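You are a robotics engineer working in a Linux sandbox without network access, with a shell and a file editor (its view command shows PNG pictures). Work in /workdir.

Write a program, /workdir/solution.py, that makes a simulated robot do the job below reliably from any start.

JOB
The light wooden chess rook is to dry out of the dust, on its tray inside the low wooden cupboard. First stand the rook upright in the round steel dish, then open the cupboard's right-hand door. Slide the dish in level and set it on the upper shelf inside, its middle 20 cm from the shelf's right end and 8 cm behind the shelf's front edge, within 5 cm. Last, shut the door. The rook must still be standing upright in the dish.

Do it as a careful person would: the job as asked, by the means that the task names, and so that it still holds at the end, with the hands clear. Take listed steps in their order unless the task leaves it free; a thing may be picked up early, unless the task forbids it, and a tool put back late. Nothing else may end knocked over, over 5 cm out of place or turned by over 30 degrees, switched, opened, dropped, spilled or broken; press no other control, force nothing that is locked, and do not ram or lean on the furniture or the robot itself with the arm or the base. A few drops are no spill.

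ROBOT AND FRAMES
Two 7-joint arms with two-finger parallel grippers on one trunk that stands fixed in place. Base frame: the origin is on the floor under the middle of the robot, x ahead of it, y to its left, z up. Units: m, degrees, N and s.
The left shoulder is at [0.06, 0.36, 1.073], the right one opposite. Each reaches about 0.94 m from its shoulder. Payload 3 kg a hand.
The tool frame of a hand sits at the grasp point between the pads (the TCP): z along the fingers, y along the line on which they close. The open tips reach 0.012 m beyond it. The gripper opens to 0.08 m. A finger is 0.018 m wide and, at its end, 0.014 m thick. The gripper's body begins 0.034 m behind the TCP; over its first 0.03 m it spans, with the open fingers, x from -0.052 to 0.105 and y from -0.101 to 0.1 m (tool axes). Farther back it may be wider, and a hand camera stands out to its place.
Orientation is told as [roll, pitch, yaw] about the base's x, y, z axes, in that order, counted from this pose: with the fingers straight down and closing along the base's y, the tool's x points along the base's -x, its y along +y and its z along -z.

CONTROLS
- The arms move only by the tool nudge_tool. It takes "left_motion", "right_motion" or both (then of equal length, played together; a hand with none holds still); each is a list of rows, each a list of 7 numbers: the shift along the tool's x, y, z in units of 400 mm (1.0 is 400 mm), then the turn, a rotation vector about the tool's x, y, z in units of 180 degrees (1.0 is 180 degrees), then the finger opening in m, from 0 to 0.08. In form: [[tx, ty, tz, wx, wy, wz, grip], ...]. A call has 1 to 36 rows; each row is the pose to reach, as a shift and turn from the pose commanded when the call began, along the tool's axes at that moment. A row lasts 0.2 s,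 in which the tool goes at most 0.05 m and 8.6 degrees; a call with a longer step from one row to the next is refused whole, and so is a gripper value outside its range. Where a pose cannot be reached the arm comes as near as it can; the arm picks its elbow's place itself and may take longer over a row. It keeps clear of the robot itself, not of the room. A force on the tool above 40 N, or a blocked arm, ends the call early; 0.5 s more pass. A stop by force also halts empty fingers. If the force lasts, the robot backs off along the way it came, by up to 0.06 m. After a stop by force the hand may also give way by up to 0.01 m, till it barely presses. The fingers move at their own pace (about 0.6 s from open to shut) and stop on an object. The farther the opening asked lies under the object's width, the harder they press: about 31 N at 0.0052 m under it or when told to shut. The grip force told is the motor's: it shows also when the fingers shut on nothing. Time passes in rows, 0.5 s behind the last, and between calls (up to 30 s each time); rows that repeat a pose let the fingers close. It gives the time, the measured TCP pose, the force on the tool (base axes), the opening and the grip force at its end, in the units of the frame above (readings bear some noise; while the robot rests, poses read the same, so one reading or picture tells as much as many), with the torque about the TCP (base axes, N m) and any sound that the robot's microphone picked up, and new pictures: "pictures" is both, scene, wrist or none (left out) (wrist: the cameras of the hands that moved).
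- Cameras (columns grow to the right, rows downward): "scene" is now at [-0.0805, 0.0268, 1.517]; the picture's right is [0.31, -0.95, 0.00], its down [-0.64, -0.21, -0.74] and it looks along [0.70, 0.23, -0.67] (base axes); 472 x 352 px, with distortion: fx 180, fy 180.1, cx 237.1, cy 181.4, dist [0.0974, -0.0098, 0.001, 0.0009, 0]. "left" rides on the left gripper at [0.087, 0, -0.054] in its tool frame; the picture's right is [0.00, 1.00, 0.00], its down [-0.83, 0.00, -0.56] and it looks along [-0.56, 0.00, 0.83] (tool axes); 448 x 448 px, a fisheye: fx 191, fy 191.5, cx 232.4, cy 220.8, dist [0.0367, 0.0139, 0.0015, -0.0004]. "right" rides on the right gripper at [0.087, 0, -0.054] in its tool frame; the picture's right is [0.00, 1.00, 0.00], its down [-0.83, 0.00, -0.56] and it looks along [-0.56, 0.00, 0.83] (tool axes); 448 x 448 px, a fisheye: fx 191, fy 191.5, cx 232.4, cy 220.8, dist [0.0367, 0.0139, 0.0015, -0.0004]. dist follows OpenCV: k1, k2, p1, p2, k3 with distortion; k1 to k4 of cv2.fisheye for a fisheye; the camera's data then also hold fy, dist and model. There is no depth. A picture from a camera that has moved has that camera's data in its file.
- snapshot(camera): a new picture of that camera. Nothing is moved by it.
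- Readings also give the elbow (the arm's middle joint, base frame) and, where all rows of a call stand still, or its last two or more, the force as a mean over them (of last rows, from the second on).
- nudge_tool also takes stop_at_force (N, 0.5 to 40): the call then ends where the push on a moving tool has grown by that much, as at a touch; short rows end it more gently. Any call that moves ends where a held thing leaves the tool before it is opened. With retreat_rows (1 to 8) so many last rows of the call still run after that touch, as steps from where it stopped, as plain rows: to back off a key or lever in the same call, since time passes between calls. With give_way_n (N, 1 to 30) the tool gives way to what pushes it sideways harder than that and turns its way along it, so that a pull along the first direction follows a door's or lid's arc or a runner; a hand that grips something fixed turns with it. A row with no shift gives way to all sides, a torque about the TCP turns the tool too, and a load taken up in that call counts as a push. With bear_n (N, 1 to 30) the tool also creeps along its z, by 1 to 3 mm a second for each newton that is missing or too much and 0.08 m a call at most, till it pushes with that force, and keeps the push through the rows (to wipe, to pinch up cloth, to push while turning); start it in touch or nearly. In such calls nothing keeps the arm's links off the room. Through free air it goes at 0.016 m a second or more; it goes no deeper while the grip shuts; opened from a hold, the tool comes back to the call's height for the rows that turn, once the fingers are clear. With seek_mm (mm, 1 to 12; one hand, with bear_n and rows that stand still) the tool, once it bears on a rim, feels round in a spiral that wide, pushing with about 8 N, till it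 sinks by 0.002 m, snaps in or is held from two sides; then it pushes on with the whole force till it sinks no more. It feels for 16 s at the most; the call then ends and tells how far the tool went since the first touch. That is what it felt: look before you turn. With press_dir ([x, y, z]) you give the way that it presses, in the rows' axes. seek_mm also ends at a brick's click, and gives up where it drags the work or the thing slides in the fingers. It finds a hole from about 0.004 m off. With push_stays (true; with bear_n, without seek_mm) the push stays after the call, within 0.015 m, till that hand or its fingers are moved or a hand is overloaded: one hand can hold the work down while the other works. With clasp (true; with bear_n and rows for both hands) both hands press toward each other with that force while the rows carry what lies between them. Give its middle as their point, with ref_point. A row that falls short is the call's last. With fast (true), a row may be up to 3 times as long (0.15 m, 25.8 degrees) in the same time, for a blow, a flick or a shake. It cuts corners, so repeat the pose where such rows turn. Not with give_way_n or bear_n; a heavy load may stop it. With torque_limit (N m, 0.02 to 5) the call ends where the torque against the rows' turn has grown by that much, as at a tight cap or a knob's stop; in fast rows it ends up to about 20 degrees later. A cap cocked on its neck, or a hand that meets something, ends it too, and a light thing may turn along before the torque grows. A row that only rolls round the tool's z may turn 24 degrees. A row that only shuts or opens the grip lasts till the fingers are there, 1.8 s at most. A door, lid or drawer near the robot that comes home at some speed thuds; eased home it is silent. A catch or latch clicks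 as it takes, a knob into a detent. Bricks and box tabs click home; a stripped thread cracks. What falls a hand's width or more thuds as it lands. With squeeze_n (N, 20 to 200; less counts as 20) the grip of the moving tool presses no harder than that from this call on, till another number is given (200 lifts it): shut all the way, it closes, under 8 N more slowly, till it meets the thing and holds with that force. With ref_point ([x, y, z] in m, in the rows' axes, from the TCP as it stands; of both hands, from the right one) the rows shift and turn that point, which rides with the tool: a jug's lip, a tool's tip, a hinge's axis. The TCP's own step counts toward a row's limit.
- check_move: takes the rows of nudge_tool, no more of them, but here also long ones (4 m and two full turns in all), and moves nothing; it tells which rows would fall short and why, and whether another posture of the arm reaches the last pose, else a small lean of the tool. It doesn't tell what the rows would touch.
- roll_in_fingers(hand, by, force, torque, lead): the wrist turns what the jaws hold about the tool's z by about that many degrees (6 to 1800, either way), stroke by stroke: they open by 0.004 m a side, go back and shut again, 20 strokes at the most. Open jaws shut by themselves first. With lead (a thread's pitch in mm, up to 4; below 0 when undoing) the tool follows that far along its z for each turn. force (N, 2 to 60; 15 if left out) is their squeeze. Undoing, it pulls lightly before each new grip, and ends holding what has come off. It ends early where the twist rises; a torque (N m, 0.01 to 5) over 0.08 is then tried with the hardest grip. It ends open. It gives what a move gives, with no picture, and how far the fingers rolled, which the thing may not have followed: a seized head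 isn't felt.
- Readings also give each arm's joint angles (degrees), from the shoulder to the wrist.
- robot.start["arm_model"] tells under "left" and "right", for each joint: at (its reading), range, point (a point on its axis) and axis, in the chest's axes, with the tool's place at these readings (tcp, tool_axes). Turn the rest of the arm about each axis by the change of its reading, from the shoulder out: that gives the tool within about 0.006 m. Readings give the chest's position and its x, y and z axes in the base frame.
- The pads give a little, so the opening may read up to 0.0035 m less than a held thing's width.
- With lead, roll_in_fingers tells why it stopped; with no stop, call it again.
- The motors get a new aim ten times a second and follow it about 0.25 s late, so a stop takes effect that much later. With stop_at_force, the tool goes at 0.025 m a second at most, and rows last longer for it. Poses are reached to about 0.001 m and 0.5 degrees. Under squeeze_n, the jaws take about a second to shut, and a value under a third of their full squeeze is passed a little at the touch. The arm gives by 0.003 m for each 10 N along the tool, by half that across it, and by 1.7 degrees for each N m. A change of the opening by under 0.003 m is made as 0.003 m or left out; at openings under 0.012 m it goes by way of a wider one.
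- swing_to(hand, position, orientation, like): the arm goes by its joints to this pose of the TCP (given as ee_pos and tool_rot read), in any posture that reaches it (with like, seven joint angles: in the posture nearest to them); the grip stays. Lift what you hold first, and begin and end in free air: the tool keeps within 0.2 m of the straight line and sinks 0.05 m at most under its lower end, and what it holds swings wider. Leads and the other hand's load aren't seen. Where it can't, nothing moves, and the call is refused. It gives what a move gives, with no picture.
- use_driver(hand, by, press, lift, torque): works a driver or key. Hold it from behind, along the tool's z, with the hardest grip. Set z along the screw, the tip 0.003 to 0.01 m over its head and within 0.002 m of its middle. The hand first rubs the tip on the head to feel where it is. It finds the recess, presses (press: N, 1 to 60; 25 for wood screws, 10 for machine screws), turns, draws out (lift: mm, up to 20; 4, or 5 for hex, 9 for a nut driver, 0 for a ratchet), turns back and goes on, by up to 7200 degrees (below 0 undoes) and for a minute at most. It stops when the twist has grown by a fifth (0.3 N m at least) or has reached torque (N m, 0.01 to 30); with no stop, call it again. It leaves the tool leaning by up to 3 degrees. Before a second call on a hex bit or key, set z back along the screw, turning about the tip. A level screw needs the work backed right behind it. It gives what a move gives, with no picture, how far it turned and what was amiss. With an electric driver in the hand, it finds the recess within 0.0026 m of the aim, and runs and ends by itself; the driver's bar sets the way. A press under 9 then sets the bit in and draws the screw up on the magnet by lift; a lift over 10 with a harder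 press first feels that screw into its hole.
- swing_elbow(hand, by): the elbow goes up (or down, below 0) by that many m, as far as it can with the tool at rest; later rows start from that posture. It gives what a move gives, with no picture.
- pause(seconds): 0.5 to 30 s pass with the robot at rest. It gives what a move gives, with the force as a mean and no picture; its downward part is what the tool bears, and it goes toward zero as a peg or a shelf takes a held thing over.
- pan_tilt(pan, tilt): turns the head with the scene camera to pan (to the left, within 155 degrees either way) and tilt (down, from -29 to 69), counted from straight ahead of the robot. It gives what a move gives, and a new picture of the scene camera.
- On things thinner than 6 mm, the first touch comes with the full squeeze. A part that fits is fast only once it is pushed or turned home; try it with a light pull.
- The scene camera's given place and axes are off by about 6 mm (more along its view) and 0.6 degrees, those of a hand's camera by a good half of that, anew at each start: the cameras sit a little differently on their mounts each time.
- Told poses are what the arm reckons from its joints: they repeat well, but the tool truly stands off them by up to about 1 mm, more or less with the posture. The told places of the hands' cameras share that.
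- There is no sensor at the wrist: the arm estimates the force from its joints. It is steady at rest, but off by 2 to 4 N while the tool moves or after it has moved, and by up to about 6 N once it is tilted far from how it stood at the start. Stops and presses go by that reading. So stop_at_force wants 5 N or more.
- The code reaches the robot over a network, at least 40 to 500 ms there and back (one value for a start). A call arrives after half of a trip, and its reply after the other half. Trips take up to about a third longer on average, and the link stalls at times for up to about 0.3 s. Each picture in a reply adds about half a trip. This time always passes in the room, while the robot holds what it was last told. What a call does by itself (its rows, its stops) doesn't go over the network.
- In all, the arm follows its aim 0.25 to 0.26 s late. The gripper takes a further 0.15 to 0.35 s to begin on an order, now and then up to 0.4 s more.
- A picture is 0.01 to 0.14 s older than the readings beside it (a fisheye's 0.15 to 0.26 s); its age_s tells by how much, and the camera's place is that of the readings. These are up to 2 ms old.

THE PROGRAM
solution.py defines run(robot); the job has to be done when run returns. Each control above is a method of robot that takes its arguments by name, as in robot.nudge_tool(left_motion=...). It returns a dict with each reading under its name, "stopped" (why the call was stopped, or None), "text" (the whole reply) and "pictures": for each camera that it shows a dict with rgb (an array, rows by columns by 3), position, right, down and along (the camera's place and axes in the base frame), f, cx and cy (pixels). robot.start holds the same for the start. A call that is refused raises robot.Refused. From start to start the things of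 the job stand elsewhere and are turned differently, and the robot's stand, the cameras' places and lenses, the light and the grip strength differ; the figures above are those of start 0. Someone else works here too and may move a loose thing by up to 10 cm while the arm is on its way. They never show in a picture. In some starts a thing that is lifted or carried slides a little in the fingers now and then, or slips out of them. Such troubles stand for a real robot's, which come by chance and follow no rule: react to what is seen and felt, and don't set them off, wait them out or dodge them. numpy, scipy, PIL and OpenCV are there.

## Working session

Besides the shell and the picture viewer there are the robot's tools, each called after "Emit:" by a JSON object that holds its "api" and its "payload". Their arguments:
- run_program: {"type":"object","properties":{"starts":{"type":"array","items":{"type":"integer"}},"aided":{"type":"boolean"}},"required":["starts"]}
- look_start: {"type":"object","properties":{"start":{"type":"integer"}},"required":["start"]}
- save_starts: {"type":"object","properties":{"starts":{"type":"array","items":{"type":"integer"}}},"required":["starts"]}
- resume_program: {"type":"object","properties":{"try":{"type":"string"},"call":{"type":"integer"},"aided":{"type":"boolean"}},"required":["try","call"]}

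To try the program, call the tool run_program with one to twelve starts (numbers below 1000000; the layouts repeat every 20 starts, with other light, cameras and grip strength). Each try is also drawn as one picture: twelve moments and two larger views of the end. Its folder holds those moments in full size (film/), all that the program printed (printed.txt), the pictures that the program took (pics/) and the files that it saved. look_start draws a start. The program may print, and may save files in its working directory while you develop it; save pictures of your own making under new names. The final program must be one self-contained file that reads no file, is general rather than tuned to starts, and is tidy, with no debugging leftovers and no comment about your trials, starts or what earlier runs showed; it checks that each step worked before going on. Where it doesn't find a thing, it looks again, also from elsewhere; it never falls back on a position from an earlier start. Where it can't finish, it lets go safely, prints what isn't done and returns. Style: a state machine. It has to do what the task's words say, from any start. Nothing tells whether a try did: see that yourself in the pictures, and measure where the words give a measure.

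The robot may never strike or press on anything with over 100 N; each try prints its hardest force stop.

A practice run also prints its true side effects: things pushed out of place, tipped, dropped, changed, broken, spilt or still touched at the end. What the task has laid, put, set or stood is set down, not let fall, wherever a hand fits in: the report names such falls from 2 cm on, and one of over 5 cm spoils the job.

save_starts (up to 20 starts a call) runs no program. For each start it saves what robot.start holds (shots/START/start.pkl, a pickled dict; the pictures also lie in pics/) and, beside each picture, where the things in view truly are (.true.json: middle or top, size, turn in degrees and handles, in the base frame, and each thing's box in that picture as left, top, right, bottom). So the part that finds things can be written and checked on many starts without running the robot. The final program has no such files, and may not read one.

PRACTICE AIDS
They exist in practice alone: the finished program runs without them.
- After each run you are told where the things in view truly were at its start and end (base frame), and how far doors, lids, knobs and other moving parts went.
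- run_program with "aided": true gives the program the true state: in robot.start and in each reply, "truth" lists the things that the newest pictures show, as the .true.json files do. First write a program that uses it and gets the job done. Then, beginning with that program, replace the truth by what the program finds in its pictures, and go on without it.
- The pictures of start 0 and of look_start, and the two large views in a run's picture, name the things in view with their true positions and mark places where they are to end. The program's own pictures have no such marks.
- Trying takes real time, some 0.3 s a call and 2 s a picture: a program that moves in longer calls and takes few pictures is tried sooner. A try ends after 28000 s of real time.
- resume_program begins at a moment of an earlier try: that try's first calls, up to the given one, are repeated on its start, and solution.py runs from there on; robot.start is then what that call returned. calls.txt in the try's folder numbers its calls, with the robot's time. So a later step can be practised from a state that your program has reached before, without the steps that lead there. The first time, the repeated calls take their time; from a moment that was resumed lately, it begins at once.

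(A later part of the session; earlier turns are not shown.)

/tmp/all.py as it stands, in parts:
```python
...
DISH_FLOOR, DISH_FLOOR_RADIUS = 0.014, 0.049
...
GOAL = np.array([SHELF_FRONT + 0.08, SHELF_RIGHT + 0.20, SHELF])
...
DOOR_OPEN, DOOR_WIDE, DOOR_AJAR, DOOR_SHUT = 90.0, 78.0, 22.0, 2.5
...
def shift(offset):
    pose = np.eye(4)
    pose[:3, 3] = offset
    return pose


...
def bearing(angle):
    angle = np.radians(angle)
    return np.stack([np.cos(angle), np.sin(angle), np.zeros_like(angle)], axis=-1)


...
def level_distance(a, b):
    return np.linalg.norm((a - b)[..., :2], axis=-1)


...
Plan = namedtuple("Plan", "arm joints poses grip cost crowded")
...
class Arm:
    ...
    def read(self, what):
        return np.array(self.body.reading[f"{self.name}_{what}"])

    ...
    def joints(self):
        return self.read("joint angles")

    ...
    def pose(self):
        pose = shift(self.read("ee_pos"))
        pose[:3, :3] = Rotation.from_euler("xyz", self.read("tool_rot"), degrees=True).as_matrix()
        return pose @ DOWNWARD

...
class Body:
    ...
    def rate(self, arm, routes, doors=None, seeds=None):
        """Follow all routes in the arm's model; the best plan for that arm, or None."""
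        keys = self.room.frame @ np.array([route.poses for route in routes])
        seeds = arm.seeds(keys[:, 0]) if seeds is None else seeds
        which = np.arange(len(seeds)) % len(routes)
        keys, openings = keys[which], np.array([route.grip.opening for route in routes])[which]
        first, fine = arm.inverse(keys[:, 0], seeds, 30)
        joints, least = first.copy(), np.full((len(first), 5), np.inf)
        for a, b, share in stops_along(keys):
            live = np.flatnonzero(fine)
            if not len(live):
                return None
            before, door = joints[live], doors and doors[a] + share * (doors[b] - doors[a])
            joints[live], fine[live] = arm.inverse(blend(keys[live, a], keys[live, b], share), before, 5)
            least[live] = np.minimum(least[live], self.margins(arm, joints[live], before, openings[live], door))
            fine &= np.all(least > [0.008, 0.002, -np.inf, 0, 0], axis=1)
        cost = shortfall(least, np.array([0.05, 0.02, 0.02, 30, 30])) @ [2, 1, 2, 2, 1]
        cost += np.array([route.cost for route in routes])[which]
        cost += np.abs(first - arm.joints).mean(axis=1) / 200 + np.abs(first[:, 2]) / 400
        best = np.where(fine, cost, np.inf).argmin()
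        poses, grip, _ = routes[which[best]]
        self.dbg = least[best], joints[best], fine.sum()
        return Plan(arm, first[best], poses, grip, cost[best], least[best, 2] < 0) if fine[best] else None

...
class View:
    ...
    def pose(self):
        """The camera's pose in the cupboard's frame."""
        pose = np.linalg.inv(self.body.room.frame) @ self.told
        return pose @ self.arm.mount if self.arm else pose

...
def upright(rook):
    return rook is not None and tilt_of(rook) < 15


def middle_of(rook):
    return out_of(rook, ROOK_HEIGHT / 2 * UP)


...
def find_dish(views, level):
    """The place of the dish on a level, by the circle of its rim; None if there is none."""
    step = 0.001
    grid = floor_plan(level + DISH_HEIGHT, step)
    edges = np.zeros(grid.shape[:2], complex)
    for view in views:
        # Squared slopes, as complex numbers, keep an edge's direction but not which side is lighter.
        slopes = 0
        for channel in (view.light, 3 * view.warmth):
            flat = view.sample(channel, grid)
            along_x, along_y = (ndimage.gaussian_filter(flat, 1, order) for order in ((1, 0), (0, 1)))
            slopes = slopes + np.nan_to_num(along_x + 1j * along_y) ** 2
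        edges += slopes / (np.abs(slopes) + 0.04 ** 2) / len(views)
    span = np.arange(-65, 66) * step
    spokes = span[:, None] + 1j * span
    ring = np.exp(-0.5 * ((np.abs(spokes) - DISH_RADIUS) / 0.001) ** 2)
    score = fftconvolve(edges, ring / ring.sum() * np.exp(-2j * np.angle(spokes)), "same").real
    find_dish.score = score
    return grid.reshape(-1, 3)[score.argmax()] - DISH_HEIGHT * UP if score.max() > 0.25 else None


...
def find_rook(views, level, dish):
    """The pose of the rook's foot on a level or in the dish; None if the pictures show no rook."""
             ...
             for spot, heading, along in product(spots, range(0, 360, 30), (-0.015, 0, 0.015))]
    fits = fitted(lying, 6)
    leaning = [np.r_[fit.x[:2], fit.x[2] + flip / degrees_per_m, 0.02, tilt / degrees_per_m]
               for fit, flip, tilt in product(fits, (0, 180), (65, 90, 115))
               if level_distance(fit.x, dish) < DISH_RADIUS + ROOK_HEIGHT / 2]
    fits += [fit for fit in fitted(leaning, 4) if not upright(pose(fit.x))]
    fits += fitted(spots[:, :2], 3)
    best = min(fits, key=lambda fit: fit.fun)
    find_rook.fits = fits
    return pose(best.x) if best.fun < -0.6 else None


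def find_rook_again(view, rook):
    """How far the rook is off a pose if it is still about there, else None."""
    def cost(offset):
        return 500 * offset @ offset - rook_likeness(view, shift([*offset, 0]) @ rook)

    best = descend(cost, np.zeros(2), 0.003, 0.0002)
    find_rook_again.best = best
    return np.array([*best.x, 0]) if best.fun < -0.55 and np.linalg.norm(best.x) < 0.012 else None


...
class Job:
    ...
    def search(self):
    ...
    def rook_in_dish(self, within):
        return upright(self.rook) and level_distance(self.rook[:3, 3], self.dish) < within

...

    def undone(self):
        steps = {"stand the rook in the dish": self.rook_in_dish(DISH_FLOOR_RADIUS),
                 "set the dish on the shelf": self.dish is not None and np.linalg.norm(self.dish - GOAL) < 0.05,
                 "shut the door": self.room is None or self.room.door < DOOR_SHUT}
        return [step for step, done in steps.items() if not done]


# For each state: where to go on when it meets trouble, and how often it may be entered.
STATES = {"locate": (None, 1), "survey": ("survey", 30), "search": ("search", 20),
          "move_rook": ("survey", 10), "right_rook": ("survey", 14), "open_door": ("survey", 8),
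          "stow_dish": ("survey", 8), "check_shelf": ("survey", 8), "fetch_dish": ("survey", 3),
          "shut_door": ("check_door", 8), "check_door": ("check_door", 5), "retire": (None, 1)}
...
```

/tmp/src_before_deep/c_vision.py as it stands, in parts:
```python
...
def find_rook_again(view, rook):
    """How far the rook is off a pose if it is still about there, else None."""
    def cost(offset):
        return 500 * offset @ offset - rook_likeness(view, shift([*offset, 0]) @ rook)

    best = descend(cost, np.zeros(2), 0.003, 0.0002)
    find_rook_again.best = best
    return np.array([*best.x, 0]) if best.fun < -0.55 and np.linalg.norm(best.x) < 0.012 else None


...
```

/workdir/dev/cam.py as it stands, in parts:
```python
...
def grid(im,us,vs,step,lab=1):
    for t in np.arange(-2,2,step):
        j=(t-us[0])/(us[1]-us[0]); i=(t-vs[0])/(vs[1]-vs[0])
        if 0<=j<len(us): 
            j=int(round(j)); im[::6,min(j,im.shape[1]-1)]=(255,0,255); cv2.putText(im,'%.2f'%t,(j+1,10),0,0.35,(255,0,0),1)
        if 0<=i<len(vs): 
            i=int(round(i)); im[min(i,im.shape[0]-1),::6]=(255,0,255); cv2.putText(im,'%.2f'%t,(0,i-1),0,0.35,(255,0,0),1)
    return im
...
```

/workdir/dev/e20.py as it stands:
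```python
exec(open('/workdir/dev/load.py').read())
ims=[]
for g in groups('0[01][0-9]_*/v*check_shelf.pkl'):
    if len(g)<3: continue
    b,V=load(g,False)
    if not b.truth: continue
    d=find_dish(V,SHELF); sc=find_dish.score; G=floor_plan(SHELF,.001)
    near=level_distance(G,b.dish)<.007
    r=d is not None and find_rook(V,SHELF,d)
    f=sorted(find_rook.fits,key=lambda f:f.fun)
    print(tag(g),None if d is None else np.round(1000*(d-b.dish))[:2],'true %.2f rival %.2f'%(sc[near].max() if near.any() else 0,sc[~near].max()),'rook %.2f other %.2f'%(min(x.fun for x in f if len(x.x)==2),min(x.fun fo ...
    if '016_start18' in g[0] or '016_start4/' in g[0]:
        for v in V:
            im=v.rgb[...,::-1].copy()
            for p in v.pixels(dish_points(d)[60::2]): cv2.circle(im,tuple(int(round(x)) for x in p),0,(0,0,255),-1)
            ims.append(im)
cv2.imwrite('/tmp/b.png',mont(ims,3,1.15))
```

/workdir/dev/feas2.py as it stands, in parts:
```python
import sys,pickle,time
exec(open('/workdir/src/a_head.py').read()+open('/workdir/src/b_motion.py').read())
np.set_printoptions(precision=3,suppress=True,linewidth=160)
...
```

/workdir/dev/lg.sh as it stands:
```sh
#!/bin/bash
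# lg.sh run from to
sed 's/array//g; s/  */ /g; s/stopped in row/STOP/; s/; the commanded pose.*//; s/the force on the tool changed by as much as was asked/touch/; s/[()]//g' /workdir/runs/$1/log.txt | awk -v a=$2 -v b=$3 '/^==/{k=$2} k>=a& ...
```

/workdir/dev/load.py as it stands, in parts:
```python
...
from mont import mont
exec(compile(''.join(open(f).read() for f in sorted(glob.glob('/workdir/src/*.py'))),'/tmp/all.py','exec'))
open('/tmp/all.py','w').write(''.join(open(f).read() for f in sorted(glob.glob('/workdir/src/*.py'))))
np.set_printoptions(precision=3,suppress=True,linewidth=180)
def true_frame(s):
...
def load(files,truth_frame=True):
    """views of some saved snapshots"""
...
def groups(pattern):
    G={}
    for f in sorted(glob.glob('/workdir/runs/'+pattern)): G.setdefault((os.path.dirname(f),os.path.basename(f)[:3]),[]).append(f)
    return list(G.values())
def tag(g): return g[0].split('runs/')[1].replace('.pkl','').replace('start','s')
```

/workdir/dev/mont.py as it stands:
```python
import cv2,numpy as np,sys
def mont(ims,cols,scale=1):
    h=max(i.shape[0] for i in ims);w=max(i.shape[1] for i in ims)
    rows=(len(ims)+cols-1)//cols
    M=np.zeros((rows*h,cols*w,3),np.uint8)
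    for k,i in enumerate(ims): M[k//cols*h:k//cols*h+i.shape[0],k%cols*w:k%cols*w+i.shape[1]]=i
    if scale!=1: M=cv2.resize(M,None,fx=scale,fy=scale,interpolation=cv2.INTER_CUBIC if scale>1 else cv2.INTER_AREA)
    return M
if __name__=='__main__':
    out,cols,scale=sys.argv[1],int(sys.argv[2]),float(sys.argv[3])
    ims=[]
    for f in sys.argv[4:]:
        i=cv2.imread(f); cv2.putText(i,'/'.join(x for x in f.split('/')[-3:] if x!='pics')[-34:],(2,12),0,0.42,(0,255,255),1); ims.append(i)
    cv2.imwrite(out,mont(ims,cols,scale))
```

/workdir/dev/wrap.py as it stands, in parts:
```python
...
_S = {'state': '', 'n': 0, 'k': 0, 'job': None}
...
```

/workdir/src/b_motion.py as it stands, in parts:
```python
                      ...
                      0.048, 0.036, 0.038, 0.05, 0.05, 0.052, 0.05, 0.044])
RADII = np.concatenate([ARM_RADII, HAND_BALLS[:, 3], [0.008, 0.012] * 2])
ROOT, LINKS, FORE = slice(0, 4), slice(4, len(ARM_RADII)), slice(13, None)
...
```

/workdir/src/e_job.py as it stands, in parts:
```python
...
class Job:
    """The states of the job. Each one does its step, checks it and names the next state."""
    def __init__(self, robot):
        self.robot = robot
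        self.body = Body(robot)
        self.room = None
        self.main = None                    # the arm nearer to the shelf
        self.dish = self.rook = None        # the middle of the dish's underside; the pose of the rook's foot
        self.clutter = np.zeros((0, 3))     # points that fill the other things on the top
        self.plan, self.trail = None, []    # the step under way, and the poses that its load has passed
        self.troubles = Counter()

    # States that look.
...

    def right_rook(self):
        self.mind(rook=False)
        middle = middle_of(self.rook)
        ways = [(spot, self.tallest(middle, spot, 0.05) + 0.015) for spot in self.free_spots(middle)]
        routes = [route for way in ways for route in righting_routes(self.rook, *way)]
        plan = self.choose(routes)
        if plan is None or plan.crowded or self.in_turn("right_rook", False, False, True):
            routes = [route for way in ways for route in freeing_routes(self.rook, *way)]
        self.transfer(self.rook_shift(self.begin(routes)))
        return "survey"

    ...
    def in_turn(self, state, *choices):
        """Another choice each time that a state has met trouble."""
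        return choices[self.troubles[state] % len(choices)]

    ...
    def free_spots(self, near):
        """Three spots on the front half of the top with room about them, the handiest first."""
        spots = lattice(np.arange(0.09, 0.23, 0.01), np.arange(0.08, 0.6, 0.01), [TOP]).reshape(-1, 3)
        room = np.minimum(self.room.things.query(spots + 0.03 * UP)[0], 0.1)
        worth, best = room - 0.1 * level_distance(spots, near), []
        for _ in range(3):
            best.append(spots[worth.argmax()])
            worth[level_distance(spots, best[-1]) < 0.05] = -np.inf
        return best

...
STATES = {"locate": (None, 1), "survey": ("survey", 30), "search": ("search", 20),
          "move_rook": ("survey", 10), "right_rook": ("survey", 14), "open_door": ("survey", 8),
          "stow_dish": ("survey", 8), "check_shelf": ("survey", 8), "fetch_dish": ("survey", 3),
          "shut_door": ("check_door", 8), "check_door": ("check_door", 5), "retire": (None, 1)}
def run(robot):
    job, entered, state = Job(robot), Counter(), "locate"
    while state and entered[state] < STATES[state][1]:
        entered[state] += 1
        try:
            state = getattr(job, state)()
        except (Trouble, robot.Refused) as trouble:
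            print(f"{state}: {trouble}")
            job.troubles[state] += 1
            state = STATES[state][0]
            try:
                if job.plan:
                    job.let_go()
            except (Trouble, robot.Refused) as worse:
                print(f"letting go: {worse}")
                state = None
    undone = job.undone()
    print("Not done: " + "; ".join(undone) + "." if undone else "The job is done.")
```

View /tmp/b.png

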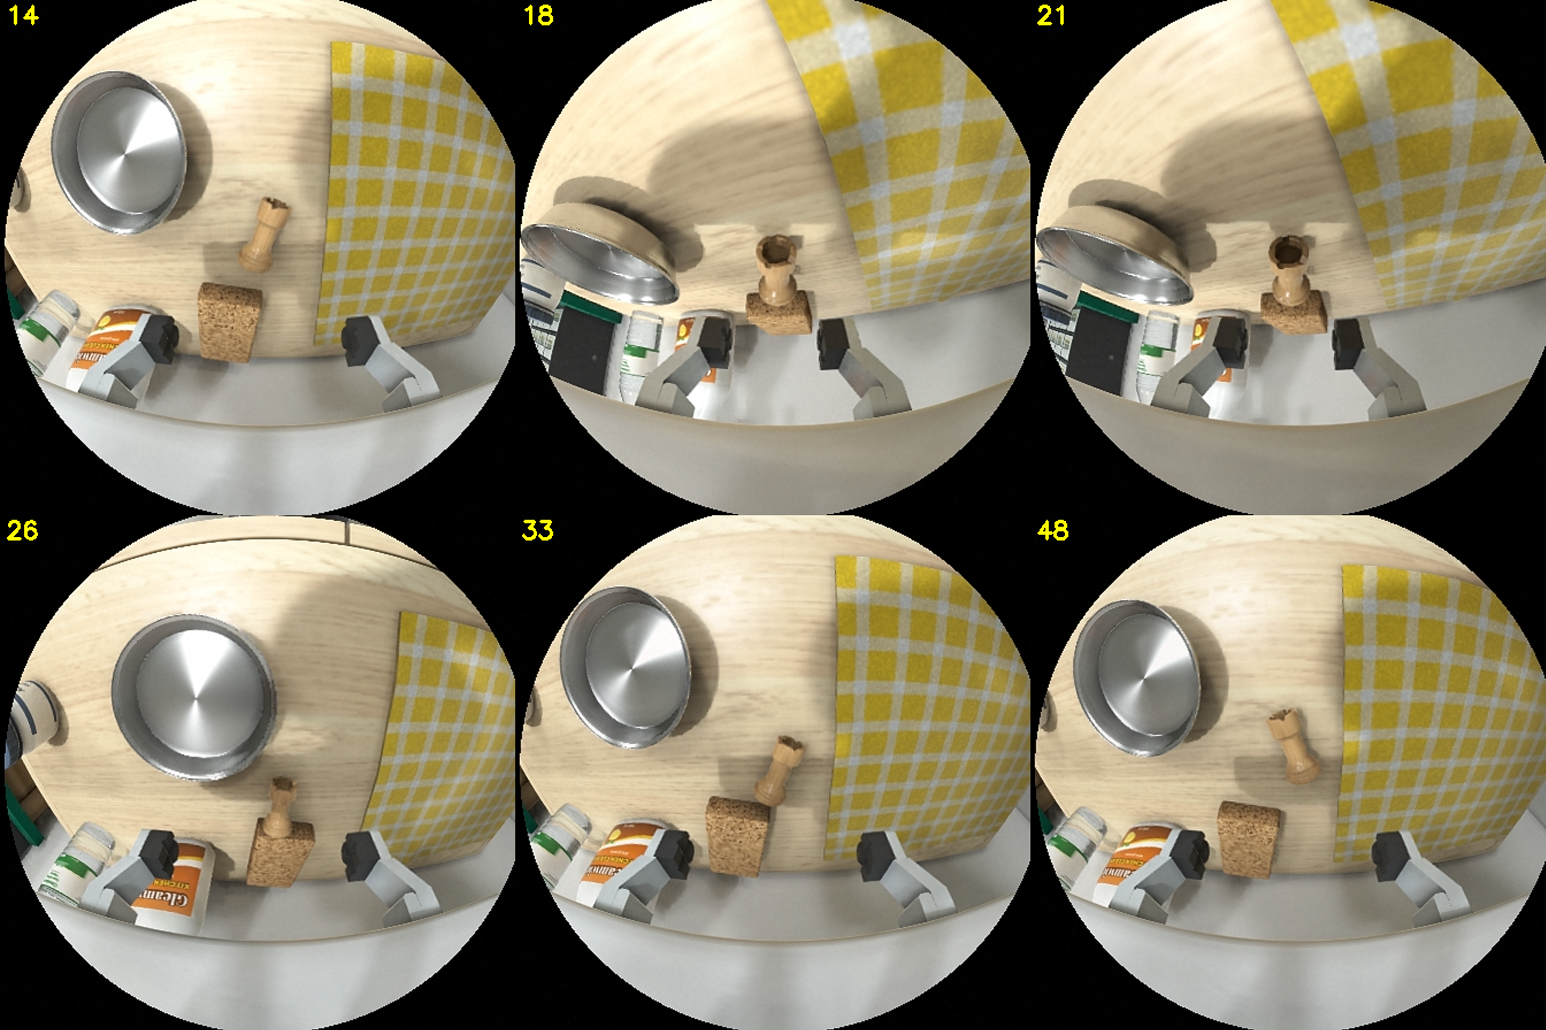

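```bash
cd /workdir && cat > dev/e22.py <<'EOF'
exec(open('/workdir/dev/load.py').read())
pos=[];neg=[];rnd=np.random.default_rng(0)
for g in groups('01*/v*_rook.pkl'):
    b,V=load(g[:1],False); v=V[0]; r=v.d['rook']
    if r is None or not b.truth: continue
    if level_distance(middle_of(r),b.rookc)>.012:
        find_rook_again(v,r); print('moved',tag(g),round(level_distance(middle_of(r),b.rookc),3),round(find_rook_again.best.fun,2)); continue
    find_rook_again(v,r); pos.append((round(find_rook_again.best.fun,2),tag(g)))
    for _ in range(12):
        d=rnd.uniform(.018,.07); find_rook_again(v,shift(d*bearing(rnd.uniform(0,360)))@r); f=find_rook_again.best
        if np.linalg.norm(f.x)<.012: neg.append((round(f.fun,2),round(d,3),bool(upright(r))))
print(len(pos),[(float(a),c) for a,c in sorted(pos)[::-1][:10]]); print(len(neg),[(float(a),c,u) for a,c,u in sorted(neg)[:14]])
EOF
python3 dev/e22.py
```

```text
moved 012_s12/v07_22_right_rook 0.097 -0.53
moved 012_s12/v09_29_right_rook 0.097 -0.54
moved 012_s12/v11_36_right_rook 0.096 -0.54
moved 012_s12/v13_43_right_rook 0.097 -0.54
moved 012_s12/v15_50_right_rook 0.097 -0.54
moved 012_s12/v17_57_right_rook 0.097 -0.54
moved 012_s12/v19_64_right_rook 0.096 -0.55
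moved 012_s12/v21_71_right_rook 0.097 -0.54
moved 012_s12/v23_78_right_rook 0.097 -0.54
moved 012_s12/v25_85_right_rook 0.096 -0.54
moved 012_s19/v05_15_move_rook 0.071 -0.12
moved 012_s3/v03_07_move_rook 0.014 -0.69
moved 013_s19/v06_24_move_rook 0.078 -0.21
moved 018_s13/v03_07_move_rook 0.06 -0.12
moved 018_s59/v03_07_move_rook 0.029 -0.55
122 [(-0.51, '019_s23/v21_74_right_rook'), (-0.51, '013_s1/v12_44_right_rook'), (-0.51, '013_s1/v09_34_right_rook'), (-0.52, '019_s23/v18_64_right_rook'), (-0.57, '019_s23/v28_97_right_rook'), (-0.58, '013_s1/v21_74_right_rook'), (-0.59, '012_s8/v11_37_right_rook'), (-0.6, '019_s79/v12_44_right_rook'), (-0.6, '019_s79/v09_34_right_rook'), (-0.6, '019_s23/v05_17_right_rook')]
788 [(-0.72, 0.018, False), (-0.7, 0.022, False), (-0.55, 0.041, False), (-0.53, 0.041, True), (-0.52, 0.037, False), (-0.49, 0.065, False), (-0.49, 0.066, False), (-0.47, 0.063, False), (-0.46, 0.069, True), (-0.45, 0.029, False), (-0.45, 0.032, False), (-0.45, 0.033, False), (-0.45, 0.036, False), (-0.44, 0.027, False)]
```

```bash
cd /workdir && python3 - <<'EOF'
def sub(p,*pairs):
    s=open(p).read()
    for a,b in pairs:
        assert s.count(a)==1,(p,a,s.count(a))
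        s=s.replace(a,b)
    open(p,'w').write(s)
sub('src/c_vision.py',("best.fun < -0.55","best.fun < -0.48"))
sub('src/b_motion.py',("[0.008, 0.012] * 2","[0.011, 0.012] * 2"))
sub('src/e_job.py',
 ("        self.troubles = Counter()\n","        self.entered, self.troubles = Counter(), Counter()    # by state\n"),
 ('plan.crowded or self.in_turn("right_rook", False, False, True):','plan.crowded or self.entered["right_rook"] % 3 == 0:'),
 ("    def right_rook(self):\n",'    def right_rook(self):\n        """Stand the fallen rook up; where there is no room for that, or it keeps failing, lay it elsewhere."""\n'),
 ("np.arange(0.09, 0.23, 0.01)","np.arange(0.1, 0.18, 0.01)"),
 ('''    job, entered, state = Job(robot), Counter(), "locate"
    while state and entered[state] < STATES[state][1]:
        entered[state] += 1
''','''    job, state = Job(robot), "locate"
    while state and job.entered[state] < STATES[state][1]:
        job.entered[state] += 1
'''))
EOF
dev/lg.sh 019_start79 0 99 | grep "^==\|TROUBLE\|TOPPLE\|cpu" | awk '/^==/{printf "\n%s",$0; next}{printf " |%s",$0}' | sed "s/dish \[[^]]*\] //; s/door 0.0 //; s/plan //; s/cpu //" | grep "_rook\|TOPPLE" | cut -c1-200
cat src/*.py dev/wrap.py dev/topple.py > solution.py; echo "_TIPS=2; _WHOLE=False" >> solution.py
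```

```text
== 2 survey | TOPPLE True [0.1475 0.2967 0.814 ] 299.5802484244583 | 5.6 rook False 'right', 0.98, False
== 5 right_rook | 1.3 rook [0.1489, 0.2893, 0.8265], [ 0.4442, -0.8019, 0.3995] 'right', 2.26, False
== 6 survey | TOPPLE True [0.1618 0.2857 0.814 ] 117.47187291938452 | 4.8 rook False 'right', 0.21, False
== 9 right_rook | TROUBLE the fingers met something on their way | 1.1 rook [0.1589, 0.2908, 0.8295], [-0.421, 0.905, -0.061] 'right', 2.12, False
== 12 right_rook | TROUBLE the fingers met something on their way | 1.0 rook [0.1587, 0.2909, 0.8295], [-0.4238, 0.9037, -0.061 ] 'right', 1.95, False
== 15 right_rook | 1.0 rook [0.1588, 0.291 , 0.8295], [-0.4184, 0.9062, -0.061 ] 'right', 0.1, False
== 18 right_rook | 1.0 rook [0.1177, 0.414 , 0.8155], [-0.9383, 0.3404, -0.061 ] 'right', 0.08, False
== 21 right_rook | 1.0 rook [0.1164, 0.4116, 0.8155], [-0.9348, 0.3499, -0.061 ] 'right', 0.07, False
== 24 right_rook | 0.9 rook [0.1664, 0.4203, 0.8155], [-0.9361, 0.3465, -0.061 ] 'right', 0.09, False
== 27 right_rook | 1.0 rook [0.1283, 0.4114, 0.8155], [-0.9318, 0.3578, -0.061 ] 'right', 0.12, False
== 30 right_rook | 0.9 rook [0.1276, 0.4094, 0.8155], [-0.9325, 0.3561, -0.061 ] 'right', 0.07, False
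== 33 right_rook | TROUBLE STOP 2 right hand: the held thing left the tool | 0.8 rook [0.1154, 0.4003, 0.8155], [-0.9386, 0.3395, -0.061 ] 'right', 0.07, False
== 36 right_rook | 1.0 rook [0.1202, 0.4018, 0.8155], [-0.9374, 0.3429, -0.061 ] 'right', 0.76, False
== 37 survey | TOPPLE False [0.2487 0.2509 0.8 ] 144.48534797477961 | TROUBLE STOP 4 right hand: the held thing left the tool | 6.3 rook [0.0913, 0.4173, 0.8 ], [0., 0., 1.] 'right', 0.2, False
== 40 right_rook | 0.9 rook [0.0899, 0.3997, 0.8155], [-0.1467, -0.9873, -0.061 ] 'right', 0.9, False
== 43 right_rook | TROUBLE STOP 10 right hand: the held thing left the tool | 0.7 rook [0.1166, 0.4218, 0.8155], [-0.9321, -0.3569, -0.061 ] 'right', 0.19, False
== 46 right_rook | 1.0 rook [0.1727, 0.3358, 0.8345], [-0.6075, -0.7915, -0.0666] 'right', 0.84, False
== 48 move_rook | 1.2 rook False 'right', 0.1, False
```

Emit:
{"api": "run_program", "payload": {"starts": [23,99,51,29], "aided": true}}

```text
start 23: the program ran to its end; ended at 248 s after 170 calls; force stops 0; side effects: none; picture: runs/020_start23/film.png
truly, at the start (base frame, m): chess rook middle [0.47, 0.429, 0.828], turned -52.0 degrees; parts dish top [0.547, 0.356, 0.814], turned -37.0 degrees; right paint cupboard door middle [0.52, 0.203, 0.441], turned to 0.0 degrees (shut 0.0, open 108.0); steel parts dish middle [0.547, 0.356, 0.817], turned -37.0 degrees; lid middle [0.679, 0.212, 0.863], turned -30.0 degrees; spray bottle trigger middle [0.705, 0.474, 1.025], turned to -0.0 degrees (shut 0.0, open 20.0); white paint pot middle [0.679, 0.212, 0.833], turned -30.0 degrees; duster middle [0.373, 0.637, 0.803], its own corners [[0.148, 0.624, 0.803], [0.385, 0.412, 0.803], [0.597, 0.651, 0.804], [0.361, 0.861, 0.806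]], 100% lying open; motor lead plug middle [0.861, -0.093, 0.852], turned -45.0 degrees; sanding block middle [0.636, 0.537, 0.815], turned 35.0 degrees; spray bottle middle [0.735, 0.453, 0.935], turned -35.0 degrees; lid middle [0.827, 0.346, 1.01], turned -45.0 degrees; water bottle middle [0.827, 0.346, 0.906], turned -45.0 degrees; left outlet switch middle [0.916, -0.139, 0.844], turned to -12.0 degrees (shut -12.0, open 12.0); motor lead middle [0.782, -0.247, 0.811]
truly, at the end (base frame, m): chess rook middle [0.55, 0.36, 0.842], turned 161.0 degrees; parts dish top [0.547, 0.356, 0.814], turned -36.0 degrees; right paint cupboard door middle [0.52, 0.203, 0.441], turned to 0.0 degrees (shut 0.0, open 108.0); steel parts dish middle [0.547, 0.356, 0.817], turned -36.0 degrees; lid middle [0.679, 0.212, 0.863], turned -30.0 degrees; white paint pot middle [0.679, 0.212, 0.833], turned -30.0 degrees; lid middle [0.827, 0.346, 1.01], turned -45.0 degrees; water bottle middle [0.827, 0.346, 0.906], turned -45.0 degrees; spray bottle middle [0.735, 0.453, 0.935], turned -35.0 degrees; motor lead plug middle [0.861, -0.093, 0.852], turned -45.0 degrees; sanding block middle [0.636, 0.537, 0.815], turned 35.0 degrees
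truly, parts that move: right paint cupboard door turns from 0 (shut) to 108 (open) degrees: 0 at the start, 0 to 0 on the way, 0 at the end; spray bottle trigger turns from 0 (shut) to 20 (open) degrees: -0 at the start, -0 to -0 on the way, -0 at the end; left outlet switch turns from -12 (shut) to 12 (open) degrees: -12 at the start, -12 to -12 on the way, -12 at the end
survey: stopped in row 4 (left hand): the held thing left the tool; the commanded pose is now the measured one
survey: neither arm can make the move
move_rook: stopped in row 7 (left hand): the held thing left the tool; the commanded pose is now the measured one
Not done: set the dish on the shelf.

start 99: the program ran to its end; ended at 191 s after 127 calls; force stops 0; side effects: none; picture: runs/020_start99/film.png
truly, at the start (base frame, m): chess rook middle [0.668, -0.022, 0.828], turned -127.0 degrees; parts dish top [0.756, -0.126, 0.814], turned 5.0 degrees; right paint cupboard door middle [0.612, -0.224, 0.441], turned to 0.0 degrees (shut 0.0, open 108.0); steel parts dish middle [0.756, -0.126, 0.817], turned 5.0 degrees; top paint cupboard shelf top [0.82, -0.025, 0.449], turned -90.0 degrees; lid middle [0.73, -0.33, 0.863], turned -75.0 degrees; white paint pot middle [0.73, -0.33, 0.833], turned -75.0 degrees; duster middle [0.815, 0.187, 0.803], its own corners [[0.646, 0.337, 0.803], [0.664, 0.019, 0.803], [0.983, 0.038, 0.804], [0.964, 0.354, 0.806]], 100% lying open; motor lead plug middle [0.643, -0.674, 0.852], turned -90.0 degrees; spray bottle trigger middle [0.934, -0.164, 1.025], turned to -0.0 degrees (shut 0.0, open 20.0)
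truly, at the end (base frame, m): chess rook middle [0.762, -0.126, 0.842], turned -167.0 degrees; parts dish top [0.756, -0.126, 0.814], turned 5.0 degrees; right paint cupboard door middle [0.612, -0.224, 0.441], turned to 0.0 degrees (shut 0.0, open 108.0); steel parts dish middle [0.756, -0.126, 0.817], turned 5.0 degrees; top paint cupboard shelf top [0.82, -0.025, 0.449], turned -90.0 degrees; lid middle [0.73, -0.33, 0.863], turned -75.0 degrees; white paint pot middle [0.73, -0.33, 0.833], turned -75.0 degrees; spray bottle trigger middle [0.934, -0.164, 1.025], turned to -0.0 degrees (shut 0.0, open 20.0); spray bottle middle [0.94, -0.2, 0.935], turned -80.0 degrees; sanding block middle [0.93, -0.07, 0.815], turned -10.0 degrees; duster middle [0.815, 0.187, 0.803], its own corners [[0.646, 0.337, 0.803], [0.664, 0.019, 0.803], [0.983, 0.038, 0.804], [0.964, 0.354, 0.806]], 100% lying open; water bottle middle [0.93, -0.34, 0.906], turned -90.0 degrees
truly, parts that move: right paint cupboard door turns from 0 (shut) to 108 (open) degrees: 0 at the start, 0 to 0 on the way, 0 at the end; spray bottle trigger turns from 0 (shut) to 20 (open) degrees: -0 at the start, -0 to -0 on the way, -0 at the end
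survey: the fingers do not hold the thing
Not done: set the dish on the shelf.

start 51: the program ran to its end; ended at 273 s after 168 calls; force stops 0; side effects: none; picture: runs/020_start51/film.png
truly, at the start (base frame, m): chess rook middle [0.472, 0.491, 0.828], turned 25.0 degrees; parts dish top [0.574, 0.434, 0.814], turned -37.0 degrees; right paint cupboard door middle [0.52, 0.274, 0.441], turned to 0.0 degrees (shut 0.0, open 108.0); steel parts dish middle [0.574, 0.434, 0.817], turned -37.0 degrees; spray bottle trigger middle [0.705, 0.544, 1.025], turned to -0.0 degrees (shut 0.0, open 20.0); lid middle [0.679, 0.283, 0.863], turned -30.0 degrees; white paint pot middle [0.679, 0.283, 0.833], turned -30.0 degrees; duster middle [0.373, 0.708, 0.803], its own corners [[0.148, 0.695, 0.803], [0.385, 0.483, 0.803], [0.597, 0.722, 0.804], [0.361, 0.932, 0.806]], 100% lying open; sanding block middle [0.636, 0.608, 0.815], turned 35.0 degrees; spray bottle middle [0.735, 0.523, 0.935], turned -35.0 degrees; motor lead plug middle [0.861, -0.022, 0.852], turned -45.0 degrees; lid middle [0.827, 0.417, 1.01], turned -45.0 degrees; motor lead middle [0.782, -0.177, 0.811]
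truly, at the end (base frame, m): chess rook middle [0.578, 0.438, 0.842], turned -82.0 degrees; parts dish top [0.574, 0.434, 0.814], turned -37.0 degrees; right paint cupboard door middle [0.52, 0.274, 0.441], turned to 0.0 degrees (shut 0.0, open 108.0); steel parts dish middle [0.574, 0.434, 0.817], turned -37.0 degrees; lid middle [0.679, 0.283, 0.863], turned -30.0 degrees; white paint pot middle [0.679, 0.283, 0.833], turned -30.0 degrees; lid middle [0.827, 0.417, 1.01], turned -45.0 degrees; water bottle middle [0.827, 0.417, 0.906], turned -45.0 degrees; spray bottle middle [0.735, 0.523, 0.935], turned -35.0 degrees; motor lead plug middle [0.861, -0.022, 0.852], turned -45.0 degrees; sanding block middle [0.636, 0.608, 0.815], turned 35.0 degrees
truly, parts that move: right paint cupboard door turns from 0 (shut) to 108 (open) degrees: 0 at the start, 0 to 0 on the way, 0 at the end; spray bottle trigger turns from 0 (shut) to 20 (open) degrees: -0 at the start, -0 to -0 on the way, -0 at the end
survey: the rook is no longer where it was
survey: neither arm can make the move
Not done: set the dish on the shelf.

start 29: the program ran to its end; ended at 484 s after 290 calls; force stops 0; side effects: none; picture: runs/020_start29/film.png
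truly, at the start (base frame, m): chess rook middle [0.542, 0.459, 0.828], turned -95.0 degrees; parts dish top [0.639, 0.385, 0.814], turned 72.0 degrees; right paint cupboard door middle [0.626, 0.239, 0.441], turned to 0.0 degrees (shut 0.0, open 108.0); steel parts dish middle [0.639, 0.385, 0.817], turned 72.0 degrees; lid middle [0.785, 0.248, 0.863], turned -30.0 degrees; white paint pot middle [0.785, 0.248, 0.833], turned -30.0 degrees; duster middle [0.479, 0.673, 0.803], its own corners [[0.254, 0.659, 0.803], [0.491, 0.448, 0.803], [0.703, 0.687, 0.804], [0.466, 0.897, 0.806]], 100% lying open; motor lead plug middle [0.967, -0.057, 0.852], turned -45.0 degrees; spray bottle trigger middle [0.811, 0.509, 1.025], turned to -0.0 degrees (shut 0.0, open 20.0)
truly, at the end (base frame, m): chess rook middle [0.642, 0.388, 0.842], turned -147.0 degrees; parts dish top [0.639, 0.383, 0.814], turned 68.0 degrees; right paint cupboard door middle [0.626, 0.239, 0.441], turned to 0.0 degrees (shut 0.0, open 108.0); steel parts dish middle [0.639, 0.383, 0.817], turned 68.0 degrees; lid middle [0.785, 0.248, 0.863], turned -30.0 degrees; white paint pot middle [0.785, 0.248, 0.833], turned -30.0 degrees; spray bottle middle [0.841, 0.488, 0.935], turned -35.0 degrees; water bottle middle [0.933, 0.382, 0.906], turned -45.0 degrees; sanding block middle [0.742, 0.573, 0.815], turned 35.0 degrees
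truly, parts that move: right paint cupboard door turns from 0 (shut) to 108 (open) degrees: 0 at the start, 0 to 0 on the way, 0 at the end; spray bottle trigger turns from 0 (shut) to 20 (open) degrees: -0 at the start, -0 to -0 on the way, -0 at the end; left paint cupboard door turns from 0 (shut) to 108 (open) degrees: 0 at the start, 0 to 0 on the way, 0 at the end
Not done: set the dish on the shelf.
```

```bash
cd /workdir && cat > dev/st.sh <<'EOF'
#!/bin/bash
/workdir/dev/lg.sh $1 0 199 | grep "^==\|TROUBLE\|TOPPLE\|cpu" | awk '/^==/{printf "\n%s",$0; next}{printf " |%s",$0}' | sed "s/dish \[[^]]*\] //; s/door 0.0 //; s/plan //; s/cpu //" | cut -c1-190; echo
EOF
chmod +x dev/st.sh; for s in 23 99 51 29; do echo start $s; dev/st.sh 020_start$s | grep "_rook\|TOPPLE\|TROUBLE"; done; grep -h "heard\|leant" runs/019*/log.txt runs/020*/log.txt | grep -o "heard[^']*\|the [a-z ]* leant[^']*" | sort | uniq -c
```

```text
start 23
== 2 survey | TOPPLE False [0.2308 0.3712 0.8 ] 203.66897870787713 | 4.3 rook False 'left', 0.65, False
== 5 right_rook | 2.1 rook [0.19 , 0.4248, 0.8155], [-0.7946, -0.6041, -0.061 ] 'left', 2.75, False
== 6 survey | TOPPLE True [0.1394 0.2802 0.814 ] 89.14314401055354 | TROUBLE STOP 4 left hand: the held thing left the tool | 4.5 rook [0.0914, 0.4055, 0.8 ], [0., 0., 1.] 'left', 0.77, Fals
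== 7 survey | TROUBLE neither arm can make the move | 0.2 rook [0.0914, 0.4055, 0.8 ], [0., 0., 1.] 'left', 0.77, False
== 10 move_rook | TROUBLE STOP 7 left hand: the held thing left the tool | 0.9 rook False 'left', 0.85, False
== 12 move_rook | 1.1 rook False 'left', 0.91, False
start 99
== 2 survey | TOPPLE True [0.1314 0.2905 0.814 ] 280.18259697953795 | 5.6 rook False 'right', 0.17, False
== 5 right_rook | 1.1 rook [0.1329, 0.2795, 0.8289], [ 0.1624, -0.8787, 0.4489] 'right', 2.05, False
== 6 survey | TOPPLE False [0.174 0.4285 0.8 ] 216.46919043421363 | TROUBLE the fingers do not hold the thing | 4.8 rook [0.1009, 0.2045, 0.8 ], [0., 0., 1.] 'right', 0.36, False
== 8 move_rook | 1.2 rook False 'right', 0.34, False
start 51
== 2 survey | TOPPLE False [0.2443 0.3579 0.8 ] 92.99111114395318 | TROUBLE the rook is no longer where it was | 4.4 rook [0.1261, 0.3869, 0.8 ], [0., 0., 1.] 'left', 0.48, False
== 3 survey | TROUBLE neither arm can make the move | 0.1 rook [0.1261, 0.3869, 0.8 ], [0., 0., 1.] 'left', 0.48, False
== 4 survey | TOPPLE True [0.165 0.2783 0.814 ] 295.9918057180826 | 4.3 rook False 'left', 0.79, False
== 7 right_rook | 1.1 rook [0.168 , 0.2703, 0.8274], [ 0.3751, -0.8247, 0.4232] 'left', 1.25, False
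== 10 right_rook | 2.3 rook [0.1877, 0.4096, 0.8155], [-0.9361, -0.3463, -0.061 ] 'left', 1.7, False
== 12 move_rook | 1.2 rook False 'left', 0.26, False
start 29
== 2 survey | TOPPLE False [0.167 0.3856 0.8 ] 230.78019061228537 | 4.9 rook False 'left', 0.81, False
== 5 right_rook | 2.3 rook [0.15 , 0.4174, 0.8155], [-0.9187, -0.3902, -0.061 ] 'left', 2.6, False
== 6 survey | TOPPLE True [0.1137 0.3159 0.814 ] 7.129963024275265 | 4.4 rook False 'left', 1.55, False
== 9 right_rook | 1.2 rook [0.123 , 0.3084, 0.8292], [ 0.9294, -0.0414, 0.3669] 'left', 1.28, False
== 12 right_rook | 1.0 rook [0.1898, 0.4191, 0.8155], [-0.9361, -0.3463, -0.061 ] 'left', 0.1, False
== 15 right_rook | 1.1 rook [0.1962, 0.4001, 0.8155], [-0.939 , -0.3385, -0.061 ] 'left', 0.09, False
== 18 right_rook | 1.7 rook [0.1952, 0.4102, 0.8155], [-0.9384, -0.3402, -0.061 ] 'left', 1.81, False
== 20 move_rook | 1.3 rook False 'left', 0.31, False
```

```bash
cd /workdir && cat > dev/fetch.py <<'EOF'

def _HOOK(job, name, nxt):
    """dev only: force the recovery branches of the shelf check"""
    if name == 'check_shelf' and nxt == 'shut_door':
        _S['c'] = _S.get('c', 0) + 1
        return {1: 'fetch_dish', 2: 'stow_dish'}.get(_S['c'], nxt)
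    return nxt
EOF
cat src/*.py dev/wrap.py dev/fetch.py > solution.py
```

```text
(no output)
```

Emit:
{"api": "run_program", "payload": {"starts": [40,71,119], "aided": true}}

```text
start 40: the program ran to its end; ended at 453 s after 229 calls; force stops 0; side effects: none; picture: runs/021_start40/film.png
truly, at the start (base frame, m): chess rook middle [0.564, 0.606, 0.828], turned 65.0 degrees; parts dish top [0.629, 0.496, 0.814], turned -12.0 degrees; right paint cupboard door middle [0.591, 0.345, 0.441], turned to 0.0 degrees (shut 0.0, open 108.0); steel parts dish middle [0.629, 0.496, 0.817], turned -12.0 degrees
truly, at the end (base frame, m): right paint cupboard door middle [0.591, 0.345, 0.441], turned to -0.0 degrees (shut 0.0, open 108.0); duster middle [0.444, 0.779, 0.803], its own corners [[0.218, 0.765, 0.803], [0.456, 0.554, 0.803], [0.668, 0.793, 0.804], [0.431, 1.003, 0.806]], 100% lying open
truly, parts that move: right paint cupboard door turns from 0 (shut) to 108 (open) degrees: 0 at the start, 0 to 90.5 on the way, -0 at the end; spray bottle trigger turns from 0 (shut) to 20 (open) degrees: -0 at the start, -0 to -0 on the way, -0 at the end; left paint cupboard door turns from 0 (shut) to 108 (open) degrees: 0 at the start, 0 to 0 on the way, 0 at the end; left outlet switch turns from -12 (shut) to 12 (open) degrees: -12 at the start, -12 to -12 on the way, -12 at the end
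The job is done.

start 71: the program ran to its end; ended at 428 s after 232 calls; force stops 0; side effects: none; picture: runs/021_start71/film.png
truly, at the start (base frame, m): chess rook middle [0.472, 0.491, 0.828], turned 25.0 degrees; parts dish top [0.574, 0.434, 0.814], turned -37.0 degrees; right paint cupboard door middle [0.52, 0.274, 0.441], turned to 0.0 degrees (shut 0.0, open 108.0); steel parts dish middle [0.574, 0.434, 0.817], turned -37.0 degrees; duster middle [0.373, 0.708, 0.803], its own corners [[0.148, 0.695, 0.803], [0.385, 0.483, 0.803], [0.597, 0.722, 0.804], [0.361, 0.932, 0.806]], 100% lying open; spray bottle trigger middle [0.705, 0.544, 1.025], turned to -0.0 degrees (shut 0.0, open 20.0)
truly, at the end (base frame, m): right paint cupboard door middle [0.52, 0.274, 0.441], turned to -0.0 degrees (shut 0.0, open 108.0); duster middle [0.373, 0.708, 0.803], its own corners [[0.148, 0.695, 0.803], [0.385, 0.483, 0.803], [0.597, 0.722, 0.804], [0.361, 0.932, 0.806]], 100% lying open
truly, parts that move: right paint cupboard door turns from 0 (shut) to 108 (open) degrees: 0 at the start, 0 to 90.3 on the way, -0 at the end; spray bottle trigger turns from 0 (shut) to 20 (open) degrees: -0 at the start, -0 to -0 on the way, -0 at the end; left paint cupboard door turns from 0 (shut) to 108 (open) degrees: 0 at the start, 0 to 0 on the way, 0 at the end; left outlet switch turns from -12 (shut) to 12 (open) degrees: -12 at the start, -12 to -12 on the way, -12 at the end
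The job is done.

start 119: the program ran to its end; ended at 397 s after 234 calls; force stops 0; side effects: none; picture: runs/021_start119/film.png
truly, at the start (base frame, m): chess rook middle [0.668, -0.022, 0.828], turned -127.0 degrees; parts dish top [0.756, -0.126, 0.814], turned 5.0 degrees; right paint cupboard door middle [0.612, -0.224, 0.441], turned to 0.0 degrees (shut 0.0, open 108.0); steel parts dish middle [0.756, -0.126, 0.817], turned 5.0 degrees; lid middle [0.73, -0.33, 0.863], turned -75.0 degrees; white paint pot middle [0.73, -0.33, 0.833], turned -75.0 degrees; motor lead plug middle [0.643, -0.674, 0.852], turned -90.0 degrees
truly, at the end (base frame, m): chess rook middle [0.712, -0.203, 0.491], turned -65.0 degrees; right paint cupboard door middle [0.612, -0.224, 0.441], turned to 0.0 degrees (shut 0.0, open 108.0); steel parts dish middle [0.718, -0.206, 0.466], turned 64.0 degrees; motor lead middle [0.478, -0.728, 0.811]
truly, parts that move: right paint cupboard door turns from 0 (shut) to 108 (open) degrees: 0 at the start, 0 to 90 on the way, 0 at the end; spray bottle trigger turns from 0 (shut) to 20 (open) degrees: -0 at the start, -0 to -0 on the way, -0 at the end; left outlet switch turns from -12 (shut) to 12 (open) degrees: -12 at the start, -12 to -12 on the way, -12 at the end; top left parts cabinet drawer slides from 0 (shut) to 125 (open) mm: 0 at the start, 0 to 0 on the way, 0 at the end; second left parts cabinet drawer slides from 0 (shut) to 125 (open) mm: 0 at the start, 0 to 0 on the way, 0 at the end; left paint cupboard door turns from 0 (shut) to 108 (open) degrees: 0 at the start, 0 to 0 on the way, 0 at the end
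The job is done.
```

```bash
cd /workdir && python3 dev/sumry.py 021 | cut -c1-170; python3 dev/e20.py | grep 021_ | cut -c1-85; python3 - <<'EOF'
def sub(p,*pairs):
    s=open(p).read()
    for a,b in pairs:
        assert s.count(a)==1,(p,a,s.count(a))
        s=s.replace(a,b)
    open(p,'w').write(s)
sub('src/c_vision.py',("    find_dish.score = score\n",""),("    find_rook.fits = fits\n",""),("    find_rook_again.best = best\n",""))
sub('src/b_motion.py',("        self.dbg = least[best], joints[best], fine.sum()\n",""))
s=open('src/e_job.py').read()
old=s[s.index("    def undone(self):"):s.index("# For each state")]
sub('src/e_job.py',(old,'''    def undone(self):
        door = self.room.door if self.room else 0.0
        stowed = self.dish is not None and np.linalg.norm(self.dish - GOAL) < 0.05
        steps = {"stand the rook in the dish": self.rook_in_dish(DISH_FLOOR_RADIUS),
                 "open the door": stowed or door > DOOR_WIDE,
                 "set the dish on the shelf": stowed,
                 "shut the door": stowed and door < DOOR_SHUT}
        return [step for step, done in steps.items() if not done]


'''))
import glob
for i,p in enumerate(sorted(glob.glob('src/*.py'))):
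    s=open(p).read().strip('\n')+'\n'
    open(p,'w').write(('\n\n' if i else '')+s)
s=open('dev/load.py').read()
old=s[s.index("exec(compile("):s.index("np.set_printoptions")]
sub('dev/load.py',(old,'''_src=''.join(open(f).read() for f in sorted(glob.glob('/workdir/src/*.py')))
for _a,_b in (("    return grid.reshape(-1, 3)[score.argmax()]","    find_dish.score = score\\n"),("    return pose(best.x) if","    find_rook.fits = fits\\n"),("    return np.array([*best.x, 0]) if","    find_rook_again.best = best\\n"),("        return Plan(arm, first[best]","        self.dbg = least[best], joints[best], fine.sum()\\n")): _src=_src.replace(_a,_b+_a)
open('/tmp/all.py','w').write(_src); exec(compile(_src,'/tmp/all.py','exec'))
'''))
EOF
cat src/*.py > solution.py; python3 -m pyflakes solution.py 2>&1 | head; awk 'length>110{print NR": "length": "$0}' solution.py
python3 - <<'EOF'
import re,ast,collections
s=open('/workdir/solution.py').read(); t=ast.parse(s)
words=collections.Counter(re.findall(r'[A-Za-z_]\w*',s))
names={n.name for n in ast.walk(t) if isinstance(n,(ast.FunctionDef,ast.ClassDef))}|{n.id for n in ast.walk(t) if isinstance(n,ast.Name) and isinstance(n.ctx,ast.Store)}|{n.attr for n in ast.walk(t) if isinstance(n,ast.Attribute) and isinstance(n.ctx,ast.Store)}|{a.asname or a.name for n in ast.walk(t) if isinstance(n,(ast.Import,ast.ImportFrom)) for a in n.names}
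print('used once:',[n for n in names if words[n]<2]); print(len(s.split('\n')),'lines'); print([w for w in ('open','truth','pickle','sleep','pause') if re.search(r'\b'+w+r'\(|"'+w+'"',s)])
EOF
```

```text
119 locae survy movek survy openr openr survy stowh checf fetch survy stowh checf stowh checf shutr shutr checr retie
     dish off [-0. -2.  0.] rook off [-6.  3.] tilt 0 Fmax 8 [((0.016, 'top', 28), 'open_door'), ((0.016, 'top', 28), 'shut_door')]  ["click']"]
40 locae survy movek survy openr openr survy stowh checf fetch survy stowh checf stowh checf shutr shutr checr retie
     dish off [ 3. -3.  0.] rook off [-2.  9.] tilt 0 Fmax 12 [((0.016, 'top', 18), 'shut_door'), ((0.018, 'top', 18), 'open_door')]  ["click']"]
71 locae survy movek survy openr openr survy stowh checf fetch survy stowh checf stowh checf shutr shutr checr retie
     dish off [-1. -3.  0.] rook off [-10. -16.] tilt 0 Fmax 8 [((0.02, 'top', 18), 'open_door'), ((0.021, 'top', 28), 'stow_dish')]  ["click']"]
python3.13: No module named pyflakes
429: 112:             least[live] = np.minimum(least[live], self.margins(arm, joints[live], before, openings[live], door))
811: 115:     first, second = (cv2.GaussianBlur(np.dstack([each.light, each.warmth]), (0, 0), 0.8) for each in (view, other))
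835: 111:     axes = np.arange(0.04, DEPTH - 0.01, step), np.arange(0.02, WIDTH, step), TOP + np.arange(-step, 0.3, step)
988: 111:                 views.append(View(self.robot.pan_tilt(pan=pan, tilt=40)["pictures"]["scene"], self.body, None))
1047: 111:         """Stand the fallen rook up; where there is no room for that, or it keeps failing, lay it elsewhere."""
used once: ['run', 'FINGERS']
1322 lines
[]
```

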